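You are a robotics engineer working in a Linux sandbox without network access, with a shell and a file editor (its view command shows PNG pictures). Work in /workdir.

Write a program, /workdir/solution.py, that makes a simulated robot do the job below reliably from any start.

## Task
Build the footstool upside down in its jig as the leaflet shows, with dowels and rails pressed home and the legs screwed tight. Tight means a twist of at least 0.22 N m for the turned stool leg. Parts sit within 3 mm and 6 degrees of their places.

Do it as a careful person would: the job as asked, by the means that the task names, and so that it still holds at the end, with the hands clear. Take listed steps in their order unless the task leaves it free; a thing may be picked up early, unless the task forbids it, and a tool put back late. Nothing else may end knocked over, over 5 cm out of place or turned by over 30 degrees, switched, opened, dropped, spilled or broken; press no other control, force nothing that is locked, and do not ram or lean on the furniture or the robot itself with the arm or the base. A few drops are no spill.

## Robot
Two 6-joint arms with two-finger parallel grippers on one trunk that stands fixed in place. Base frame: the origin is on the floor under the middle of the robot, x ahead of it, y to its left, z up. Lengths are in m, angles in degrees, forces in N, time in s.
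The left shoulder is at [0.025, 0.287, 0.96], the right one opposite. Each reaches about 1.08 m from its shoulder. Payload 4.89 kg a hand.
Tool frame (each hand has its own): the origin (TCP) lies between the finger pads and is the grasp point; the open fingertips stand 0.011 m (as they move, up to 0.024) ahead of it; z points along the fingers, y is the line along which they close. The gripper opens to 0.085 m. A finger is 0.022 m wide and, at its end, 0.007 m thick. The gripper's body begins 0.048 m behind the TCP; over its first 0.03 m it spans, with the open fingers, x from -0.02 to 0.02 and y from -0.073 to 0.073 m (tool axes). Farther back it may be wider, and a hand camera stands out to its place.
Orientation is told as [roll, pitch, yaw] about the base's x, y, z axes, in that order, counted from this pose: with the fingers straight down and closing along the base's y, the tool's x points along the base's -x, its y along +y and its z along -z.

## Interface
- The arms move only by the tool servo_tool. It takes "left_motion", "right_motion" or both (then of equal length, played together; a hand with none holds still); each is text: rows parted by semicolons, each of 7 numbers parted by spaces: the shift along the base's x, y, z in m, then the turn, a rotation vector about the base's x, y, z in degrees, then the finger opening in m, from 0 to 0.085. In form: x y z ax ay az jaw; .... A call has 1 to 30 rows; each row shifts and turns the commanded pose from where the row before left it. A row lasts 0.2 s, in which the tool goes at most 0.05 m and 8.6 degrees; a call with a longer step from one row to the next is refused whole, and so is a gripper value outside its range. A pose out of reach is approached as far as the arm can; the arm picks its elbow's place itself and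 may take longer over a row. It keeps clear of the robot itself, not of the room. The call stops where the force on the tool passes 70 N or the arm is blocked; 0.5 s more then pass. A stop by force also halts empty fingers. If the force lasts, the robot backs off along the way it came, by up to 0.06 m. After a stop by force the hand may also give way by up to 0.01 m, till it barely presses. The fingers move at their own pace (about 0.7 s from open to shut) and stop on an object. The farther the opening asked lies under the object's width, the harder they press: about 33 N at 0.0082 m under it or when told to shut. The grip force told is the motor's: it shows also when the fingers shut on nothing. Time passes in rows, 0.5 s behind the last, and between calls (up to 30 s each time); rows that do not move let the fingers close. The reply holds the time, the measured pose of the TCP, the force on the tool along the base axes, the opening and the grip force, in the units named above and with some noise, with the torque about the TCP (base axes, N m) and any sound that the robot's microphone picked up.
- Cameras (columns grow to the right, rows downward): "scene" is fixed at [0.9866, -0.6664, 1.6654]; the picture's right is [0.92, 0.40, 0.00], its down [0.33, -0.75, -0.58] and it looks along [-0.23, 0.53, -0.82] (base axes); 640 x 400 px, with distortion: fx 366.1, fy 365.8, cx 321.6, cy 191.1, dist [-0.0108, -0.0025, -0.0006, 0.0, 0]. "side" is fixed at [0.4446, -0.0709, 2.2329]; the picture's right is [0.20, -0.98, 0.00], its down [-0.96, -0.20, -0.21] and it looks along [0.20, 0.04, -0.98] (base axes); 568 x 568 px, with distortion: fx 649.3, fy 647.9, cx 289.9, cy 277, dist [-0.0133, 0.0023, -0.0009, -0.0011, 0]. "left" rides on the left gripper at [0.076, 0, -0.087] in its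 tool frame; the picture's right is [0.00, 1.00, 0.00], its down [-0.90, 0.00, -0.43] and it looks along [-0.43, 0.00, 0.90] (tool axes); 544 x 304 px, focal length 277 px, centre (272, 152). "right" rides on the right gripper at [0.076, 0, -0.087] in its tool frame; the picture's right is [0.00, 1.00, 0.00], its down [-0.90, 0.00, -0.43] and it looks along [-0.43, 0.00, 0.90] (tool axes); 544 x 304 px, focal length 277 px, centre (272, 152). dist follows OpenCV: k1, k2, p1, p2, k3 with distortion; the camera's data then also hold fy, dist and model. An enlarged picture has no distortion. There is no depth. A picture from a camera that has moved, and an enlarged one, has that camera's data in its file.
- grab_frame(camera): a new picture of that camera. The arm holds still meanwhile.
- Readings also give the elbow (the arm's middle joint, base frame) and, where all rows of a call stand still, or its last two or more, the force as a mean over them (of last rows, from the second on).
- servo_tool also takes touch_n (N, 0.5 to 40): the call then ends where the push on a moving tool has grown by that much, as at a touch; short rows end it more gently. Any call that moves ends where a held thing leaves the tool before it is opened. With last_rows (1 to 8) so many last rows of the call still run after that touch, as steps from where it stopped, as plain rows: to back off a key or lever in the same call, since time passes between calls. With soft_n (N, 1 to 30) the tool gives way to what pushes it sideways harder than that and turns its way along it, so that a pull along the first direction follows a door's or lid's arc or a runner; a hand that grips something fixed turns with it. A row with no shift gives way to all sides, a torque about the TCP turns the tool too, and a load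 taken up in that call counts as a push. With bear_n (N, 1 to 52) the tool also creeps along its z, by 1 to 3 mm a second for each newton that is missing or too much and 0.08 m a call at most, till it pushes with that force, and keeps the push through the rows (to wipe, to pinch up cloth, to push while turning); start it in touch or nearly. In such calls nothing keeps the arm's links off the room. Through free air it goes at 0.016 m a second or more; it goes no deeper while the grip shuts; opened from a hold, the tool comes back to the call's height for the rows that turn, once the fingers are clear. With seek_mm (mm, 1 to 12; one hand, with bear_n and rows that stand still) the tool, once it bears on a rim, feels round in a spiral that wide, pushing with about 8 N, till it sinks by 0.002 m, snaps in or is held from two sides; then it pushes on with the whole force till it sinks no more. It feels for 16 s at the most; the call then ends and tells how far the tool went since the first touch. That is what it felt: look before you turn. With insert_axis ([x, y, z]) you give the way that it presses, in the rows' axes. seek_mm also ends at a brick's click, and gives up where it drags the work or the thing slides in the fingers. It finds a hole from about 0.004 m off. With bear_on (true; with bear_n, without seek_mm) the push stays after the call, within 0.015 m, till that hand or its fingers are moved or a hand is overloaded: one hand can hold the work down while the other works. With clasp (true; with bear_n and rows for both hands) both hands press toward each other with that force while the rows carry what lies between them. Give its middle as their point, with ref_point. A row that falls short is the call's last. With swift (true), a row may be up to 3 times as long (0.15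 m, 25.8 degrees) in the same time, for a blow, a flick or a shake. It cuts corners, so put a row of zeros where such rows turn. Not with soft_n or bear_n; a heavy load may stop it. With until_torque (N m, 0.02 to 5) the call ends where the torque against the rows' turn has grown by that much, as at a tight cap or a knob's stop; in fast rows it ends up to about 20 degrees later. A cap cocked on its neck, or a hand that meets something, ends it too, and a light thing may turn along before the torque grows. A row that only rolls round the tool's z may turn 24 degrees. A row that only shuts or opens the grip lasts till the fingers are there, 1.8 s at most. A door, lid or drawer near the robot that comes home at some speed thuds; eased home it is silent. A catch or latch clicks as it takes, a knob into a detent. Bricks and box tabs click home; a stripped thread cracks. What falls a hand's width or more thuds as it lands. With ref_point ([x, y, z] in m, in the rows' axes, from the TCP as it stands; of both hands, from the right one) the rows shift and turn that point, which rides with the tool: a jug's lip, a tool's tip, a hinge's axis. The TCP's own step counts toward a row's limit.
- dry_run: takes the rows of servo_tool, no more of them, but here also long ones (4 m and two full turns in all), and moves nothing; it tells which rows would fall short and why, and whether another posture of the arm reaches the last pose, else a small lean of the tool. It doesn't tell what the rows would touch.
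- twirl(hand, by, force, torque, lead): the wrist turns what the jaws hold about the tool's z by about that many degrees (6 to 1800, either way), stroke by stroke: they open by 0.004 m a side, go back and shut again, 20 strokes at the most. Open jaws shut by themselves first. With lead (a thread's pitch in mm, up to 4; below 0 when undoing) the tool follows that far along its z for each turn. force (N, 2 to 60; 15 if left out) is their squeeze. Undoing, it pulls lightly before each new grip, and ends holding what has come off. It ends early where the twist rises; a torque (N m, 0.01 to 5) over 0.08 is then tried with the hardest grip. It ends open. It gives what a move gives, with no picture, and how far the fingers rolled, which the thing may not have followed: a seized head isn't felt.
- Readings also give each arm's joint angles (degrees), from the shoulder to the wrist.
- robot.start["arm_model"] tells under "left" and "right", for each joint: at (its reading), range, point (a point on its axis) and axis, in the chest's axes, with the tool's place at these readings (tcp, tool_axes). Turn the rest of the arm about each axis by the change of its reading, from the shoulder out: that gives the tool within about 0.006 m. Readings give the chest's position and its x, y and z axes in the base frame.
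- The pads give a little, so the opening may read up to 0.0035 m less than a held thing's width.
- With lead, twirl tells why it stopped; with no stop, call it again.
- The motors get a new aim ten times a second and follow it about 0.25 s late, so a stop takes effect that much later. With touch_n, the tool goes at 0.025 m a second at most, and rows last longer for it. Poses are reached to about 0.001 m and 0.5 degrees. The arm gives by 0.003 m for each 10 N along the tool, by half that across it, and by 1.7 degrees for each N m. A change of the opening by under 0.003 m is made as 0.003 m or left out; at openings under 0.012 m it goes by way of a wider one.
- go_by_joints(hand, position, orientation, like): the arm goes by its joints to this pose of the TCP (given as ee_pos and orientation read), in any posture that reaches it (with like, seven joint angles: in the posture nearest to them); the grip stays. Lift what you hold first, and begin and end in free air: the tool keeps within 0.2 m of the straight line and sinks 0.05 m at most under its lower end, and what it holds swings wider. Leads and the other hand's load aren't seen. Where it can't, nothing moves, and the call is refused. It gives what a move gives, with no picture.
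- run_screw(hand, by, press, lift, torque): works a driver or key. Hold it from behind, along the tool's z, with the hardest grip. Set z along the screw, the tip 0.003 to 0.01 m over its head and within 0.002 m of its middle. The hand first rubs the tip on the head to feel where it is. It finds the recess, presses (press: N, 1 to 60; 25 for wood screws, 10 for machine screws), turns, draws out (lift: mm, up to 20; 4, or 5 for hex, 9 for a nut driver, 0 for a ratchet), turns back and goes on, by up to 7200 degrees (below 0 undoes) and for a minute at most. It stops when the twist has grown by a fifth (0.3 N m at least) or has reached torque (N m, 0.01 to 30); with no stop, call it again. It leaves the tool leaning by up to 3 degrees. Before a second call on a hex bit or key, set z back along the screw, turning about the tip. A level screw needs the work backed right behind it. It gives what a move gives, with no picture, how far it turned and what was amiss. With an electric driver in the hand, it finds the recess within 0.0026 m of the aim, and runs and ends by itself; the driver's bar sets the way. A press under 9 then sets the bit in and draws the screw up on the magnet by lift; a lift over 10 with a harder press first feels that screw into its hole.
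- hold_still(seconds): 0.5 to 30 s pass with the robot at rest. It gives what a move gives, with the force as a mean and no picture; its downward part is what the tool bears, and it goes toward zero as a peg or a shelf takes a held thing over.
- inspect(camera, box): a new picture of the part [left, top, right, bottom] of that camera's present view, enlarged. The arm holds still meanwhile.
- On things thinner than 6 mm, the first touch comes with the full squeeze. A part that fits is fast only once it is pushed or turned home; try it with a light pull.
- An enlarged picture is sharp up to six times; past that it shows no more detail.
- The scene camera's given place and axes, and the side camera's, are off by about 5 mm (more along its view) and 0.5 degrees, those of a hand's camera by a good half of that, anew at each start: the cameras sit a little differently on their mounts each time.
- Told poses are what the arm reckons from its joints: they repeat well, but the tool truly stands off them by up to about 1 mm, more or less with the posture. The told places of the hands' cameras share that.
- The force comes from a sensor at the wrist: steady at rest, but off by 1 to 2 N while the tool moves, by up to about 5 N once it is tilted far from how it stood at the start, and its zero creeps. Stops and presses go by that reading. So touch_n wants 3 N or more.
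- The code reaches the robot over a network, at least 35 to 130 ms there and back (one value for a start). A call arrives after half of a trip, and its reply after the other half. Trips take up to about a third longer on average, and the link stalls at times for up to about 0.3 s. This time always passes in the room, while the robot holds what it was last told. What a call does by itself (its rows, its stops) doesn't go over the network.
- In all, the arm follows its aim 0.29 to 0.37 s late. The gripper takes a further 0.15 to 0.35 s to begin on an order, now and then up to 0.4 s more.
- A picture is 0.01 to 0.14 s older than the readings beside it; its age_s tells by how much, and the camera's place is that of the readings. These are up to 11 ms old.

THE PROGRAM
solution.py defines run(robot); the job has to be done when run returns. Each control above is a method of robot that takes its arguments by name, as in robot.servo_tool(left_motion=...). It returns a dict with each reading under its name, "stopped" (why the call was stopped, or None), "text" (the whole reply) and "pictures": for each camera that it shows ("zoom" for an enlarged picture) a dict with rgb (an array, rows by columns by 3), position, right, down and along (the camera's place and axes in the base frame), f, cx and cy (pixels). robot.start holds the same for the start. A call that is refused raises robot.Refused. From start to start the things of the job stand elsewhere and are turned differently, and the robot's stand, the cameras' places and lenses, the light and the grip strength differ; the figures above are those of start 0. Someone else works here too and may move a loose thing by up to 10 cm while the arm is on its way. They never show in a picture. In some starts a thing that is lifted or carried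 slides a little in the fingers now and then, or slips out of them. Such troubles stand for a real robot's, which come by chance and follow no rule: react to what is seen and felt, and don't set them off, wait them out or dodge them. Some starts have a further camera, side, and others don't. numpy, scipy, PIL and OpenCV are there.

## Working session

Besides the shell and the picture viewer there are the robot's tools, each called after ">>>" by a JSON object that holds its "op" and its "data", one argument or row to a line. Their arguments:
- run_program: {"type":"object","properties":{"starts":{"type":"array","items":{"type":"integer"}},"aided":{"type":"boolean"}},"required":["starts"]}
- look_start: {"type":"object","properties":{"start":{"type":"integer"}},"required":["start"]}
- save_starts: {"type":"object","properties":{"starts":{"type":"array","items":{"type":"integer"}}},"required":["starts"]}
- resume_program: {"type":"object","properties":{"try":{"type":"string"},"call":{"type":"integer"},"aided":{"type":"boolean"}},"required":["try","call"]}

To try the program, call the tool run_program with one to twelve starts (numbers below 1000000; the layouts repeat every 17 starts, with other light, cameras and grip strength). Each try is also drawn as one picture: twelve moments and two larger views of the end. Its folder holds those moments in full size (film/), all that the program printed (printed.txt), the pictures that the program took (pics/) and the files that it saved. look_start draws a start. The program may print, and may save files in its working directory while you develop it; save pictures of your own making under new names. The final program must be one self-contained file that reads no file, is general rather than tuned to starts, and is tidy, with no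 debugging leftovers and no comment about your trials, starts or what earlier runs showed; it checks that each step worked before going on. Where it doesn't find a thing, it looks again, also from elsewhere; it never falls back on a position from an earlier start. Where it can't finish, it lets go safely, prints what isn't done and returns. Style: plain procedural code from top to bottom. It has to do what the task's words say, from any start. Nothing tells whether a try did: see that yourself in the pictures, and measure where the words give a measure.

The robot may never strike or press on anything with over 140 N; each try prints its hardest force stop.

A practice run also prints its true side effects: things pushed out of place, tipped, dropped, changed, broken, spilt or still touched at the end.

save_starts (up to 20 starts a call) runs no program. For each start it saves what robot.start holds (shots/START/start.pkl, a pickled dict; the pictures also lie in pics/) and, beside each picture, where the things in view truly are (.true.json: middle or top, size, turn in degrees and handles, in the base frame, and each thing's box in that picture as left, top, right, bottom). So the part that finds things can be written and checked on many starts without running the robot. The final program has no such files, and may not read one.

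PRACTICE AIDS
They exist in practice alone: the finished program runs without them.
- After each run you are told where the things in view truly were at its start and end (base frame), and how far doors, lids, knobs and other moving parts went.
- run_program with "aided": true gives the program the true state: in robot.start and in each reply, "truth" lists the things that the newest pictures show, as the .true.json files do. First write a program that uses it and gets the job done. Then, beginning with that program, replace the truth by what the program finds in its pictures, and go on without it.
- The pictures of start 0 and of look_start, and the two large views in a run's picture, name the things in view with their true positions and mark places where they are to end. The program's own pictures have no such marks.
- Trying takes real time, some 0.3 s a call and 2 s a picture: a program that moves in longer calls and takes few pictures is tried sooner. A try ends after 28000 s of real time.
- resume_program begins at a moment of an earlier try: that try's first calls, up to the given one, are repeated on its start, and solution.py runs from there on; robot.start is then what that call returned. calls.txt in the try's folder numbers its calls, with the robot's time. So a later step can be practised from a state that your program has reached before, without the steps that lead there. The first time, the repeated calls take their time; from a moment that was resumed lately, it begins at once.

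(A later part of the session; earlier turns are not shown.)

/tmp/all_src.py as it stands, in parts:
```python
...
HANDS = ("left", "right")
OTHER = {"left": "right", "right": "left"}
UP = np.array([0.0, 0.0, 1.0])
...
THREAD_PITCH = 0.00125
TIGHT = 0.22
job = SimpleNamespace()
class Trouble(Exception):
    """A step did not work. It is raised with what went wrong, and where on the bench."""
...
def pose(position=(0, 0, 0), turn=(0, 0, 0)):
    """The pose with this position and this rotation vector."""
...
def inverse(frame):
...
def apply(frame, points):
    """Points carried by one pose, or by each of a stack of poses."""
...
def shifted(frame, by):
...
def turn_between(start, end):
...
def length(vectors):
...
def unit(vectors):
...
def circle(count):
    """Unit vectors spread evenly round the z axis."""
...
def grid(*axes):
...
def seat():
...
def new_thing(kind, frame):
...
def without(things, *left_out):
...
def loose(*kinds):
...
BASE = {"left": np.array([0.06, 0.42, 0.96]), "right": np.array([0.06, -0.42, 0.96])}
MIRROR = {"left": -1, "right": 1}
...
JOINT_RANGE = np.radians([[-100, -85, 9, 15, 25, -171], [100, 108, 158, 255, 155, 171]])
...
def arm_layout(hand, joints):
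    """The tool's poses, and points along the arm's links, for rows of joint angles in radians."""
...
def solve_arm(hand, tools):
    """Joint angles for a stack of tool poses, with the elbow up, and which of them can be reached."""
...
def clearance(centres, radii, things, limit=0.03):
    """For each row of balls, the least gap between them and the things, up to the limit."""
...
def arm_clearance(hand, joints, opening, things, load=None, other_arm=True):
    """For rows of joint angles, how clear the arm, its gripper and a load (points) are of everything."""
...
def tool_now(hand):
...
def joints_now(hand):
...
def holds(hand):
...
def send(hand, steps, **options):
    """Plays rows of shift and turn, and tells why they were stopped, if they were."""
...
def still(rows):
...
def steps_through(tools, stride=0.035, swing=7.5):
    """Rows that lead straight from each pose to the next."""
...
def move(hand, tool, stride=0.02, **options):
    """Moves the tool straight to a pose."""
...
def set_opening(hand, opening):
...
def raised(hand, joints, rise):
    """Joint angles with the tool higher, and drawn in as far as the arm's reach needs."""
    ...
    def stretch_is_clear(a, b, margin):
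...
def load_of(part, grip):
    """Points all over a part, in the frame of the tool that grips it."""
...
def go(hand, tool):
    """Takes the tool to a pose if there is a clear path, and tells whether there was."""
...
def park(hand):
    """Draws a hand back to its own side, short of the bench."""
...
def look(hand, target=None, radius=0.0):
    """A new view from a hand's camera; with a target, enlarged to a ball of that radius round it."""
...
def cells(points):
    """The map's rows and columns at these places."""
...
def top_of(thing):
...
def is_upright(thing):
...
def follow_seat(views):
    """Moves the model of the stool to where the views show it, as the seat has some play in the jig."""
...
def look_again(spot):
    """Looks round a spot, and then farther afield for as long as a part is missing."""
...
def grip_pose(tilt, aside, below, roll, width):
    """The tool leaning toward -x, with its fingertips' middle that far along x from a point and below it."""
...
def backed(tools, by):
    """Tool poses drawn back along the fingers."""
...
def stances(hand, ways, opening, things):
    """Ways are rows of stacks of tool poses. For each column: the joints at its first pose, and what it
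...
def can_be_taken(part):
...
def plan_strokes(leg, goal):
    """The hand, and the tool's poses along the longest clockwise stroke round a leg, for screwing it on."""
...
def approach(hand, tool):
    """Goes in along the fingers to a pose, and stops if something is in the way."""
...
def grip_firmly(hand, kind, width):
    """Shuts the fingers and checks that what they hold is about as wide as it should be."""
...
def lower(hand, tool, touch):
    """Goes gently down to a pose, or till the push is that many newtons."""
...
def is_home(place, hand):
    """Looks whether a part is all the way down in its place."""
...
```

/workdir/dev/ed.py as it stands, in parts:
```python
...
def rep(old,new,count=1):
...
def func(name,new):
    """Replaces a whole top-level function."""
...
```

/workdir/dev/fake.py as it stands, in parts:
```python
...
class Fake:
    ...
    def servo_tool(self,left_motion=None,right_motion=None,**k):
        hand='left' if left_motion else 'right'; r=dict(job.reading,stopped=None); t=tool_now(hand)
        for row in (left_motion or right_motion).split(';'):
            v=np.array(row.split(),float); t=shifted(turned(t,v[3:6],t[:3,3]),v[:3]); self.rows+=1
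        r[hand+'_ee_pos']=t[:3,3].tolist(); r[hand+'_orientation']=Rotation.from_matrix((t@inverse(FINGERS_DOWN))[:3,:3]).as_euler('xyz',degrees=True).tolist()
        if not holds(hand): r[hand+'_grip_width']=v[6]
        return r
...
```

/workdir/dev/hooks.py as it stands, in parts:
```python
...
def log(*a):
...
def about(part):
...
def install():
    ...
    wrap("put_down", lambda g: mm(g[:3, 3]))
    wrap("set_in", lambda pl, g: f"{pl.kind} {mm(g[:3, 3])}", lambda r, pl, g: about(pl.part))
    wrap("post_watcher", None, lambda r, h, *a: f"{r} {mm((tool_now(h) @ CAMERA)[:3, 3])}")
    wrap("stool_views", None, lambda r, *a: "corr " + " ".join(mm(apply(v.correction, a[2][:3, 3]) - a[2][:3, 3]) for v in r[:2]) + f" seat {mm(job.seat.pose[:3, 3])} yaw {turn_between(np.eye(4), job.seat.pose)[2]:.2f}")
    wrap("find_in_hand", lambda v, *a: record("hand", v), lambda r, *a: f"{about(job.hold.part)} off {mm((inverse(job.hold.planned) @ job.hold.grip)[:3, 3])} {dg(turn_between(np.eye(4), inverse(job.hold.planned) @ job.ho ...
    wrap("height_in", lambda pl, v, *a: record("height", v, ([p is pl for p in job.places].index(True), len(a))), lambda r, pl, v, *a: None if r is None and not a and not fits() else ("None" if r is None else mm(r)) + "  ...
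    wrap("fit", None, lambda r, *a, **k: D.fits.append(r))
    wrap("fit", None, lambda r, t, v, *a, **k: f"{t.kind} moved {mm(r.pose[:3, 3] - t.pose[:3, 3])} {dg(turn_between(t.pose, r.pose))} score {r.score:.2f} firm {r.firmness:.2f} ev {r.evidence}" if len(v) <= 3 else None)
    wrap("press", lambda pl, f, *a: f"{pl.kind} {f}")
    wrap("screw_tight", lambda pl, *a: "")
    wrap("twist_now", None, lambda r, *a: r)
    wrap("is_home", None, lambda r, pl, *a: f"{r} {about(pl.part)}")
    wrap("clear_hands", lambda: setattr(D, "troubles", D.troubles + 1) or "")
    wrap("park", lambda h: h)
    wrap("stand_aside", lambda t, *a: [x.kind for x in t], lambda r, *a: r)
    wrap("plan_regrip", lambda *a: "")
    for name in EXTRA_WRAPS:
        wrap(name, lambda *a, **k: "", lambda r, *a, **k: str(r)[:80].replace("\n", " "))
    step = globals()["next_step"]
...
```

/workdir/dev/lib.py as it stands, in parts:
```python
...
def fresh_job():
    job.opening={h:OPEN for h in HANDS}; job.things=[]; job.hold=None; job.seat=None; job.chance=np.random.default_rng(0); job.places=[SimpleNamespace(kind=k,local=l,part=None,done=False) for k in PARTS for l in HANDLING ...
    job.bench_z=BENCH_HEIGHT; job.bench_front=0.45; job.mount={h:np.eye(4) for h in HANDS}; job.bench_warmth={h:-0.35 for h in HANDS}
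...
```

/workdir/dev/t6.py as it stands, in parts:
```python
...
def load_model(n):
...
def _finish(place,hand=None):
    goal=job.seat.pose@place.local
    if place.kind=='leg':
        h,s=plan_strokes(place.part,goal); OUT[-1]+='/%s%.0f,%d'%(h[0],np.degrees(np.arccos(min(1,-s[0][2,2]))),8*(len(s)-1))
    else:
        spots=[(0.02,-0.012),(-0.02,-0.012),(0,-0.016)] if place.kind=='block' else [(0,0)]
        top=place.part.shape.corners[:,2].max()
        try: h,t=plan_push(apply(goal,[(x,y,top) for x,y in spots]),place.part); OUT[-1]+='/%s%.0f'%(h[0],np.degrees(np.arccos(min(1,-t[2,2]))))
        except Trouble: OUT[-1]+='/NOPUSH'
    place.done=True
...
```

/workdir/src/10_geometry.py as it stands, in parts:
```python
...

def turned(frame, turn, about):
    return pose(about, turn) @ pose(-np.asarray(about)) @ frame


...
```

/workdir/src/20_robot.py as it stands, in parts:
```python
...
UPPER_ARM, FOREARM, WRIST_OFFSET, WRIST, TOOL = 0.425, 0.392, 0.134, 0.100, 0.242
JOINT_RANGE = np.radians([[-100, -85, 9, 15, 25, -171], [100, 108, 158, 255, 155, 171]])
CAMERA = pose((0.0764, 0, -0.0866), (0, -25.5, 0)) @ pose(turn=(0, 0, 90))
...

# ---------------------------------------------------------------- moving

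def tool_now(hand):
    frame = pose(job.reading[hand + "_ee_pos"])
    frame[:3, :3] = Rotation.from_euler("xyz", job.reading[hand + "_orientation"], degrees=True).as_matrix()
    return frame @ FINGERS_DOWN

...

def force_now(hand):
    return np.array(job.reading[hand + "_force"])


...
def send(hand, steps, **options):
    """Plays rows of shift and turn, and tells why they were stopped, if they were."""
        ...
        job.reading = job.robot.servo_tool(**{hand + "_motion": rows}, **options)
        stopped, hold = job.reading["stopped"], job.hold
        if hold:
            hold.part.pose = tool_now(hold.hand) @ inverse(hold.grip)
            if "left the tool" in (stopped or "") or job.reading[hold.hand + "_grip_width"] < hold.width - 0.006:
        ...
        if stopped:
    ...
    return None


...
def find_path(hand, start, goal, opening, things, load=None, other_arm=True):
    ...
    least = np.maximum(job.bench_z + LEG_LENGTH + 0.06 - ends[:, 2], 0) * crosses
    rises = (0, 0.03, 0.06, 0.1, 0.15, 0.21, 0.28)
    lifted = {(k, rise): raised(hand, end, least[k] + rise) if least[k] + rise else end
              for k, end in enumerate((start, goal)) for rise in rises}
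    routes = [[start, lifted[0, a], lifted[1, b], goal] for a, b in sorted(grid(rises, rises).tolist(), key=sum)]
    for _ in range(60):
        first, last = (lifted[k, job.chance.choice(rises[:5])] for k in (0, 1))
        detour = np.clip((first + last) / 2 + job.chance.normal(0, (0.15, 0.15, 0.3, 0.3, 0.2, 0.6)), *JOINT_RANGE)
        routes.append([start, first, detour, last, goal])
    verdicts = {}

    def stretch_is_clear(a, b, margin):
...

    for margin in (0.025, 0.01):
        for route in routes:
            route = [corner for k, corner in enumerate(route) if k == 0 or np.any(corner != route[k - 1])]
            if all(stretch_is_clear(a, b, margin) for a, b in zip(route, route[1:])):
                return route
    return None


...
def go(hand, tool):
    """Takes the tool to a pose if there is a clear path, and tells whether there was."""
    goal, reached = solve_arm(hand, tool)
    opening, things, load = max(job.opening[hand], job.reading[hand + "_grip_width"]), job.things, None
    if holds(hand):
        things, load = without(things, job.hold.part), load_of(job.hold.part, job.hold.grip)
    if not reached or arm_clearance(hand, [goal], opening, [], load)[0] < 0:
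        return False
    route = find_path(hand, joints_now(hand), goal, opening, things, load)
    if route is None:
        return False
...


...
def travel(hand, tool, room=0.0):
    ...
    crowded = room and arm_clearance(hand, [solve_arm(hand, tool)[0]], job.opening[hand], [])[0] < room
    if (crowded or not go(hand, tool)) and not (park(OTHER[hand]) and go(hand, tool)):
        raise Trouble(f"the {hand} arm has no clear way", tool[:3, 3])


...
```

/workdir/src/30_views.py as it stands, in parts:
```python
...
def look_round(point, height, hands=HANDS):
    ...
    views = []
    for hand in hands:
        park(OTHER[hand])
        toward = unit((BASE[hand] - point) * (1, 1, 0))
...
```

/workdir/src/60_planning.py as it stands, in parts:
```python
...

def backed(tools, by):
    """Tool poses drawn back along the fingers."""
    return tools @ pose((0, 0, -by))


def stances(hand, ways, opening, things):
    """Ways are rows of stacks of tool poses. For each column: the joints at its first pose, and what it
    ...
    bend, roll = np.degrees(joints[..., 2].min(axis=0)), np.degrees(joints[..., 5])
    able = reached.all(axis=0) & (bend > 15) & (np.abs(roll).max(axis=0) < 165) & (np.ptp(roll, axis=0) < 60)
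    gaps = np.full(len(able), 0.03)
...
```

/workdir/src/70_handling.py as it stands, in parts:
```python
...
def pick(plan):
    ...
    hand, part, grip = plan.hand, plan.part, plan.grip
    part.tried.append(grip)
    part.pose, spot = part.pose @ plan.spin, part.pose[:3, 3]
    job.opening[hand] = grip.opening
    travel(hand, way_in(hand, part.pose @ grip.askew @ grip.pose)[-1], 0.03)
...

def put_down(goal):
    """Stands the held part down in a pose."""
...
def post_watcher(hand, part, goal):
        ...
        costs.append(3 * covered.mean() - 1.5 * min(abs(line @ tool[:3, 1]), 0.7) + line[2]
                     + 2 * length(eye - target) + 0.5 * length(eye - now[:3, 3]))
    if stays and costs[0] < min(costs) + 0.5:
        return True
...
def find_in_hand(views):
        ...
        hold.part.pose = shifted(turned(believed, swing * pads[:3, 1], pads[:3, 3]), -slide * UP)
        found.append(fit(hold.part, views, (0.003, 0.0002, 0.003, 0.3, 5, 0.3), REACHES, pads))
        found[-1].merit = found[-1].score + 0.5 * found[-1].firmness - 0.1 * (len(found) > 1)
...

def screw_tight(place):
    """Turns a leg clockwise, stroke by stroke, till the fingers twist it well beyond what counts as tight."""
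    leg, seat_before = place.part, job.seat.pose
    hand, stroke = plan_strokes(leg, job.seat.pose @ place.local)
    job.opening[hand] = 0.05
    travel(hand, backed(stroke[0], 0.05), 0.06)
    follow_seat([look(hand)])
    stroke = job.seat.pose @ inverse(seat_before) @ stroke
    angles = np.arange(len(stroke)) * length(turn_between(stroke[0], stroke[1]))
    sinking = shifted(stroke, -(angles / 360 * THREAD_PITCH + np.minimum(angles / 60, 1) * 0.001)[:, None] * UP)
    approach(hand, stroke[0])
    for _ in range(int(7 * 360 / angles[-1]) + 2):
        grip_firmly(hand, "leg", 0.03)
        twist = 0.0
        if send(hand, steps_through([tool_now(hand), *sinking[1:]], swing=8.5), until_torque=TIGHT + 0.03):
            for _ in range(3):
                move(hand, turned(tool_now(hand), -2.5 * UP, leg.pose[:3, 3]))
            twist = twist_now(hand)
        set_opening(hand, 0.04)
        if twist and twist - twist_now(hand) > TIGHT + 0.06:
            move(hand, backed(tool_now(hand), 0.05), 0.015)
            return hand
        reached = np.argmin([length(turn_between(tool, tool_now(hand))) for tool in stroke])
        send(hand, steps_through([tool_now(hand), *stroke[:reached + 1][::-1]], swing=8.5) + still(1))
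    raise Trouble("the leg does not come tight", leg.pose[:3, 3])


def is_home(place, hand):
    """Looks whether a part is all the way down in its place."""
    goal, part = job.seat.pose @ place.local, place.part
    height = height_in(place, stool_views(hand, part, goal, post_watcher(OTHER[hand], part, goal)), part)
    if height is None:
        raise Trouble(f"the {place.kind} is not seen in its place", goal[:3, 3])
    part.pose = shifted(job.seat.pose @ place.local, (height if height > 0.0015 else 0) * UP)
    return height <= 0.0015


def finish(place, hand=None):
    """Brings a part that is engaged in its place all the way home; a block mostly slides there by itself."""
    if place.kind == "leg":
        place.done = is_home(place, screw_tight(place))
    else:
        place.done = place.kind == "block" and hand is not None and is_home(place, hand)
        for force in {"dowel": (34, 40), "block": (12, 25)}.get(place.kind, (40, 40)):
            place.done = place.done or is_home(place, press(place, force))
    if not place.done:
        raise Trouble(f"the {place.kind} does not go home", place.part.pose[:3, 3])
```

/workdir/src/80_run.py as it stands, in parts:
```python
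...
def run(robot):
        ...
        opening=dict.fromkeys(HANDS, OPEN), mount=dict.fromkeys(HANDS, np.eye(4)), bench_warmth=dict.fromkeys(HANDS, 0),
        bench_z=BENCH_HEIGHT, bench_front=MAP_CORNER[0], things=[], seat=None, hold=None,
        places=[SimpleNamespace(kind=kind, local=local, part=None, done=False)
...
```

```bash
cd /workdir/dev; python - <<'E'
from ed import *
# ---- paths
func('raised','''
def exits(hand, joints, least):
    """Ways out of a pose, as corners in joint space: straight up, or first back along the fingers or toward
    the shoulder. They rise by the least height or more, drawn in as far as the arm's reach needs."""
    tool = arm_layout(hand, joints)[0]
    inward = unit((BASE[hand] - tool[:3, 3]) * (1, 1, 0))

    def corner(frame):
        options, reached = solve_arm(hand, np.array([shifted(frame, k * inward) for k in np.arange(0, 0.2, 0.01)]))
        return options[reached.argmax()] if reached.any() and np.any(frame != tool) else joints

    return [[joints, corner(first), corner(shifted(first, (least + rise) * UP))]
            for first in (tool, backed(tool, 0.07), shifted(tool, 0.12 * inward), shifted(tool, 0.24 * inward))
            for rise in RISES]
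''')
rep('''    rises = (0, 0.03, 0.06, 0.1, 0.15, 0.21, 0.28)
    lifted = {(k, rise): raised(hand, end, least[k] + rise) if least[k] + rise else end
              for k, end in enumerate((start, goal)) for rise in rises}
    routes = [[start, lifted[0, a], lifted[1, b], goal] for a, b in sorted(grid(rises, rises).tolist(), key=sum)]
    for _ in range(60):
        first, last = (lifted[k, job.chance.choice(rises[:5])] for k in (0, 1))
        detour = np.clip((first + last) / 2 + job.chance.normal(0, (0.15, 0.15, 0.3, 0.3, 0.2, 0.6)), *JOINT_RANGE)
        routes.append([start, first, detour, last, goal])
    verdicts = {}
''','''    outs, ins = exits(hand, start, least[0]), exits(hand, goal, least[1])
    routes = [outs[a] + ins[b][::-1] for a, b in sorted(np.ndindex(len(RISES), len(RISES)), key=sum)]
    detours = []
    for k, (a, b) in enumerate(job.chance.integers(len(outs), size=(120, 2)) // np.tile([[1], [4]], (60, 1))):
        middle = (outs[a][-1] + ins[b][-1]) / 2 + job.chance.normal(0, (0.15, 0.15, 0.3, 0.3, 0.2, 0.6))
        detours.append(outs[a] + [np.clip(middle, *JOINT_RANGE)] * (k % 2) + ins[b][::-1])
    routes += sorted(detours, key=lambda route: length(np.diff(route, axis=0)).sum())
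    verdicts = {}
''')
rep('''    for margin in (0.025, 0.01):
        for route in routes:
            route = [corner for k, corner in enumerate(route) if k == 0 or np.any(corner != route[k - 1])]
            if all(stretch_is_clear(a, b, margin) for a, b in zip(route, route[1:])):
                return route
''','''    for margin in (0.025, 0.01, 0.004):
        for route in routes:
            route = [corner for k, corner in enumerate(route) if k == 0 or np.any(corner != route[k - 1])]
            stretches = sorted(zip(route, route[1:]), key=lambda ends: length(ends[1] - ends[0]))
            if all(stretch_is_clear(a, b, margin) for a, b in stretches):
                return route
''')
rep('''# ---------------------------------------------------------------- moving

''','''# ---------------------------------------------------------------- moving

RISES = (0, 0.03, 0.06, 0.1, 0.15, 0.21, 0.28)


''')
rep('''def backed(tools, by):
    """Tool poses drawn back along the fingers."""
    return tools @ pose((0, 0, -by))


''','')
rep('''def turned(frame, turn, about):''','''def backed(tools, by):
    """Tool poses drawn back along the fingers."""
    return tools @ pose((0, 0, -by))


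def turned(frame, turn, about):''')
func('travel','''
def make_way(hand):
    """Parks the other arm; if this one hems it in, this one draws back first."""
    if park(OTHER[hand]):
        return True
    return (go(hand, shifted(tool_now(hand), 0.1 * UP)) if holds(hand) else park(hand)) and park(OTHER[hand])


def travel(hand, tool, room=0.0):
    """Takes the tool to a pose; the other arm makes way if it is in the path or leaves too little room."""
    if arm_clearance(hand, [solve_arm(hand, tool)[0]], job.opening[hand], [])[0] < room:
        make_way(hand)
    if not (go(hand, tool) or make_way(hand) and go(hand, tool)):
        raise Trouble(f"the {hand} arm has no clear way", tool[:3, 3])
''')
rep('''        if own:
            park(OTHER[hand])''','''        if own:
            make_way(hand)''')
rep('''    for hand in hands:
        park(OTHER[hand])''','''    for hand in hands:
        make_way(hand)''')
rep('''    goal, reached = solve_arm(hand, tool)
    opening, things, load = max(job.opening[hand], job.reading[hand + "_grip_width"]), job.things, None
    if holds(hand):
        things, load = without(things, job.hold.part), load_of(job.hold.part, job.hold.grip)
''','''    goal, reached = solve_arm(hand, tool)
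    things, load = job.things, None
    if holds(hand):
        things, load = without(things, job.hold.part), load_of(job.hold.part, job.hold.grip)
    elif job.reading[hand + "_grip_width"] > job.opening[hand] + 0.004:
        send(hand, still(2))
    opening = max(job.opening[hand], job.reading[hand + "_grip_width"])
''')
rep('[[-100, -85, 9, 15, 25, -171]','[[-100, -85, 7, 15, 25, -171]')
rep('(bend > 15)','(bend > 11)')
rep('''                     + 2 * length(eye - target) + 0.5 * length(eye - now[:3, 3]))''','''                     + 2 * length(eye - target) + 0.5 * length(eye - now[:3, 3])
                     + 4 * max(MIRROR[hand] * (eye - target)[1], 0))''')
rep('(0.003, 0.0002, 0.003, 0.3, 5, 0.3)','(0.003, 0.0001, 0.003, 0.02, 5, 0.1)')
# ---- screwing
func('twist_now','''
def twist_on(leg, hand):
    """The torque with which a hand turns a leg clockwise, as its wrist reads it."""
    lever = tool_now(hand)[:3, 3] - leg.pose[:3, 3]
    return job.reading[hand + "_wrist_torque"][2] + np.cross(lever, job.reading[hand + "_force"])[2]
''')
func('force_now','')
func('screw_tight','''
def screw_tight(place):
    """Turns a leg clockwise, stroke by stroke, till the fingers twist it well beyond what counts as tight."""
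    leg, seat_before = place.part, job.seat.pose
    hand, stroke = plan_strokes(leg, job.seat.pose @ place.local)
    job.opening[hand] = 0.05
    travel(hand, backed(stroke[0], 0.05), 0.03)
    follow_seat([look(hand)])
    stroke = job.seat.pose @ inverse(seat_before) @ stroke
    angles = np.arange(len(stroke)) * length(turn_between(stroke[0], stroke[1]))
    sinking = (angles / 360 * THREAD_PITCH + np.minimum(angles / 60, 1) * 0.001)[:, None]
    rows, wanted = steps_through(shifted(stroke, -sinking * UP), swing=8.5), TIGHT + 0.12
    approach(hand, stroke[0])
    for _ in range(int(7 * 360 / angles[-1]) + 4):
        grip_firmly(hand, "leg", 0.03)
        if not send(hand, rows, until_torque=TIGHT + 0.03):
            set_opening(hand, 0.04)
            send(hand, [-row for row in rows[::-1]] + still(1))
            continue
        twists = []
        for _ in range(3):
            move(hand, turned(tool_now(hand), -2.5 * UP, leg.pose[:3, 3]))
            twists.append(twist_on(leg, hand))
        set_opening(hand, 0.04)
        if np.median(twists) - twist_on(leg, hand) > wanted:
            move(hand, backed(tool_now(hand), 0.05), 0.015)
            return hand
        reached = np.argmin([length(turn_between(tool, tool_now(hand))) for tool in stroke])
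        send(hand, steps_through([tool_now(hand), *stroke[:reached + 1][::-1]], swing=8.5) + still(1))
        wanted = max(wanted - 0.03, TIGHT + 0.04)
    raise Trouble("the leg does not come tight", leg.pose[:3, 3])
''')
# ---- pressing
rep('''        stopped, hold = job.reading["stopped"], job.hold
''','''        stopped, hold = job.reading["stopped"], job.hold
        job.snapped = job.snapped or "snap" in job.reading["text"]
''')
rep("seat=None, hold=None,","seat=None, hold=None, snapped=False,")
rep('''    part.tried.append(grip)
''','''    part.tried.append(grip)
    job.snapped = False
''')
func('press','''
def press(place, spots, force):
    """Pushes a part down with shut fingertips, on one of the spots of its top."""
    goal, top = job.seat.pose @ place.local, place.part.shape.corners[:, 2].max()
    push = plan_push(apply(goal, [(x, y, top) for x, y in spots]), place.part)
    if push is None:
        raise Trouble(f"the {place.kind} cannot be reached for pressing", goal[:3, 3])
    over = top_of(place.part) - goal[2, 3] - top
    job.opening[push.hand] = 0.0
    travel(push.hand, shifted(push.tool, (over + 0.015) * UP), 0.03)
    move(push.hand, shifted(push.tool, (over + 0.004) * UP), 0.005)
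    lower(push.hand, shifted(push.tool, -(0.004 + force / 2000) * UP), force)
    move(push.hand, shifted(push.tool, (over + 0.02) * UP), 0.007)
    return push.hand
''')
func('finish','''
def finish(place, hand=None):
    """Brings a part that is engaged in its place all the way home. Dowels and rails snap as they get there;
    a block mostly slides there by itself."""
    if place.kind == "leg":
        hand = screw_tight(place)
    elif place.kind == "block":
        if hand and is_home(place, hand):
            return
        hand = press(place, [(0.02, -0.012), (-0.02, -0.012), (0, -0.016)], 20)
    else:
        end = 0 if place.kind == "dowel" else place.part.shape.corners[:, 0].max() / 2
        for x in (0, end, -end):
            if x == 0 and hand is None or not job.snapped or EXTRA_PRESS and end:
                hand = press(place, [(x, 0)], 40)
    job.snapped = False
    if not is_home(place, hand):
        raise Trouble(f"the {place.kind} does not go home", place.part.pose[:3, 3])
''')
rep('''    part.pose = shifted(job.seat.pose @ place.local, (height if height > 0.0015 else 0) * UP)
    return height <= 0.0015
''','''    place.done = height <= 0.0015
    part.pose = shifted(job.seat.pose @ place.local, (0 if place.done else height) * UP)
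    return place.done
''')
rep('''def finish(place, hand=None):''','''EXTRA_PRESS = True


def finish(place, hand=None):''')
func('plan_push','''
def plan_push(points, part, slide=np.zeros(3)):
    """The cheapest way to push down on one of the points with shut fingertips, and slide on from it; or None."""
    options = []
    for hand in HANDS:
        for tilt in (0, 15, 30, 45, 52):
            edge = 0.011 * np.sign(tilt) * np.array([np.cos(np.radians(tilt)), -np.sin(np.radians(tilt))])
            tools = np.array([pose(point) @ spin @ grip_pose(tilt, *edge, roll, 0.0)
                              for point in points for spin in ROUND for roll in (0, 180)])
            ways = [shifted(tools, by) for by in (0.025 * UP, 0.012 * UP, 0 * UP, slide / 2, slide)]
            joints, costs = stances(hand, ways, 0.0, without(job.things, part))
            costs += tilt / 15 + 0.5 * length(joints - joints_now(hand))
            options.append(SimpleNamespace(cost=costs.min(), hand=hand, tool=tools[costs.argmin()], slide=slide))
    best = min(options, key=lambda option: option.cost)
    return best if best.cost < np.inf else None


def plan_drag(part):
    """A way to slide a part that cannot be gripped to where it can be; or None. A round one goes lengthwise."""
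    others, middle = without(job.things, part), part.pose[:3, 3]
    core, lying_round = apply(part.pose, part.shape.core), len(part.shape.profile) and not is_upright(part)
    if lying_round:
        points = [middle + part.shape.corners[:, 0].max() * UP]
    else:
        points = [np.append(0.9 * point[:2] + 0.1 * middle[:2], top_of(part))
                  for point in core[core[:, 2] > top_of(part) - 0.003][::2]]
    slides = [far * way for far in (0.025, 0.04, 0.06) for way in circle(16)
              if not lying_round or abs(way @ part.pose[:3, 2]) > 0.85]
    gaps = np.array([clearance(core + 0.002 * UP + np.linspace(0, 1, 7)[:, None, None] * slide, 0.0, others)
                     for slide in slides])
    far = np.min([length(middle + slides - BASE[hand]) for hand in HANDS], axis=0)
    merits = 3 * gaps[:, -1] - 2 * np.maximum(far, 0.9) - 0.3 * length(np.array(slides))
    for k in [k for k in np.argsort(-merits) if gaps[k].min() > min(gaps[k, 0], 0.004) - 0.002][:8]:
        job.things, moved = others, new_thing(part.kind, shifted(part.pose, slides[k]))
        job.things, helps = others + [part], can_be_taken(moved) and job.inset[tuple(cells(moved.pose[:3, 3]))] > 0.04
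        push = helps and plan_push(sorted(points, key=lambda point: -point @ slides[k])[:3], part, slides[k])
        if push:
            return push
    return None
''')
rep('''def put_down(goal):''','''def drag(push):
    """Slides a part along with a light push of the shut fingertips on its top, and looks where it went."""
    job.opening[push.hand] = 0.0
    travel(push.hand, shifted(push.tool, 0.025 * UP), 0.03)
    move(push.hand, shifted(push.tool, 0.006 * UP), 0.005)
    lower(push.hand, shifted(push.tool, -0.005 * UP), 4)
    pressing = shifted(tool_now(push.hand), -0.002 * UP)
    send(push.hand, steps_through([tool_now(push.hand), pressing, shifted(pressing, push.slide)], 0.0025) + still(1))
    move(push.hand, shifted(tool_now(push.hand), 0.03 * UP), 0.007)
    look_again(push.tool[:3, 3])


def put_down(goal):''')
E
cat > /workdir/dev/pre_drag.py <<'E'
def build():
    for kind in ("block", "dowel"):
        for part in loose(kind):
            if kind == "block" and part.pose[0, 3] > 1.06 or kind == "dowel" and not is_upright(part):
                log("DRAG", about(part), can_be_taken(part))
                push = plan_drag(part)
                log(push)
                if push: drag(push)
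E
cd /workdir; sed -i 's/    wrap("twist_now", None, lambda r, \*a: r)/    wrap("twist_on", None, lambda r, *a: round(r, 2))/; s/wrap("press", lambda pl, f, \*a: f"{pl.kind} {f}")/wrap("press", lambda pl, s, f: f"{pl.kind} {s[0]} {f}")\n    wrap("drag", lambda p: f"{p.hand} {mm(p.tool[:3, 3])} z{p.tool[:3, 2]} slide {mm(p.slide)}")/' dev/hooks.py; sed -i 's/job.hold=None; job.seat=None;/job.hold=None; job.snapped=False; job.seat=None;/' dev/lib.py; sed -i "s/r=dict(job.reading,stopped=None)/r=dict(job.reading,stopped=None,text='')/" dev/fake.py
export OMP_NUM_THREADS=1 OPENBLAS_NUM_THREADS=1; python - <<'E'
import sys; sys.path.insert(0,'dev')
from t6 import *
for n in (3,7,11,16):
    V,D=load_model(n)
    for part in loose():
        if part.kind=="block" and part.pose[0,3]>1.06 or part.kind=='dowel' and not is_upright(part):
            t=time.time(); p=plan_drag(part); print(n,part.kind,part.pose[:3,3],can_be_taken(part),p and (p.hand,p.cost,p.tool[:3,3],p.tool[:3,2],p.slide),time.time()-t)
E
```

```text
3 block [ 1.0817 -0.196   0.7555] True ('right', np.float64(4.092027874690119), array([ 1.0554, -0.2163,  0.7973]), array([ 0.483 ,  0.1294, -0.866 ]), array([-0.0554, -0.023 ,  0.    ])) 0.19218754768371582
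7 block [ 1.0962 -0.163   0.7558] False None 1.0548930168151855
11 dowel [ 0.8726 -0.3149  0.7449] True ('right', np.float64(1.3425485755300988), array([ 0.8726, -0.3149,  0.7739]), array([ 0.,  0., -1.]), array([-0.0231, -0.0096,  0.    ])) 0.8249783515930176
16 dowel [0.9953 0.0263 0.7457] True ('left', np.float64(5.424750857551742), array([0.9861, 0.0263, 0.7755]), array([ 0.7071,  0.    , -0.7071]), array([0.0231, 0.0096, 0.    ])) 1.110154151916504
```

```bash
cd /workdir; ls; ls dev src runs; wc -l src/*.py
```

```text
data
dev
pics
runs
shots
solution.py
src
start0
v
dev:
base.py
build.py
cal3.pkl
collect.py
dims.py
ed.py
fake.py
hooks.py
lg.sh
lib.py
m1.py
m2.py
m3.py
maps.py
pre_drag.py
rec.py
sheet.py
t1.py
t2.py
t3.py
t4.py
t5.py
t6.py
t7.py
t8.py

runs:
002_start0
003_start0
004_start0
005_start0
006_start0
007_start0
008_start17
009_start17
010_start17
011_start5
012_start5
013_start0
013_start1
013_start2
013_start3
013_start4
013_start6
013_start7
013_start8
014_start10
014_start11
014_start12
014_start13
014_start14
014_start15
014_start16
014_start9
015_start10
015_start17
015_start6
015_start9
016_start1
016_start12
016_start13
016_start17
016_start6
016_start9

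src:
10_geometry.py
20_robot.py
30_views.py
40_fitting.py
50_finding.py
55_stock.py
60_planning.py
70_handling.py
80_run.py
  241 src/10_geometry.py
  327 src/20_robot.py
   94 src/30_views.py
  148 src/40_fitting.py
  199 src/50_finding.py
  133 src/55_stock.py
  313 src/60_planning.py
  285 src/70_handling.py
  102 src/80_run.py
 1842 total
```

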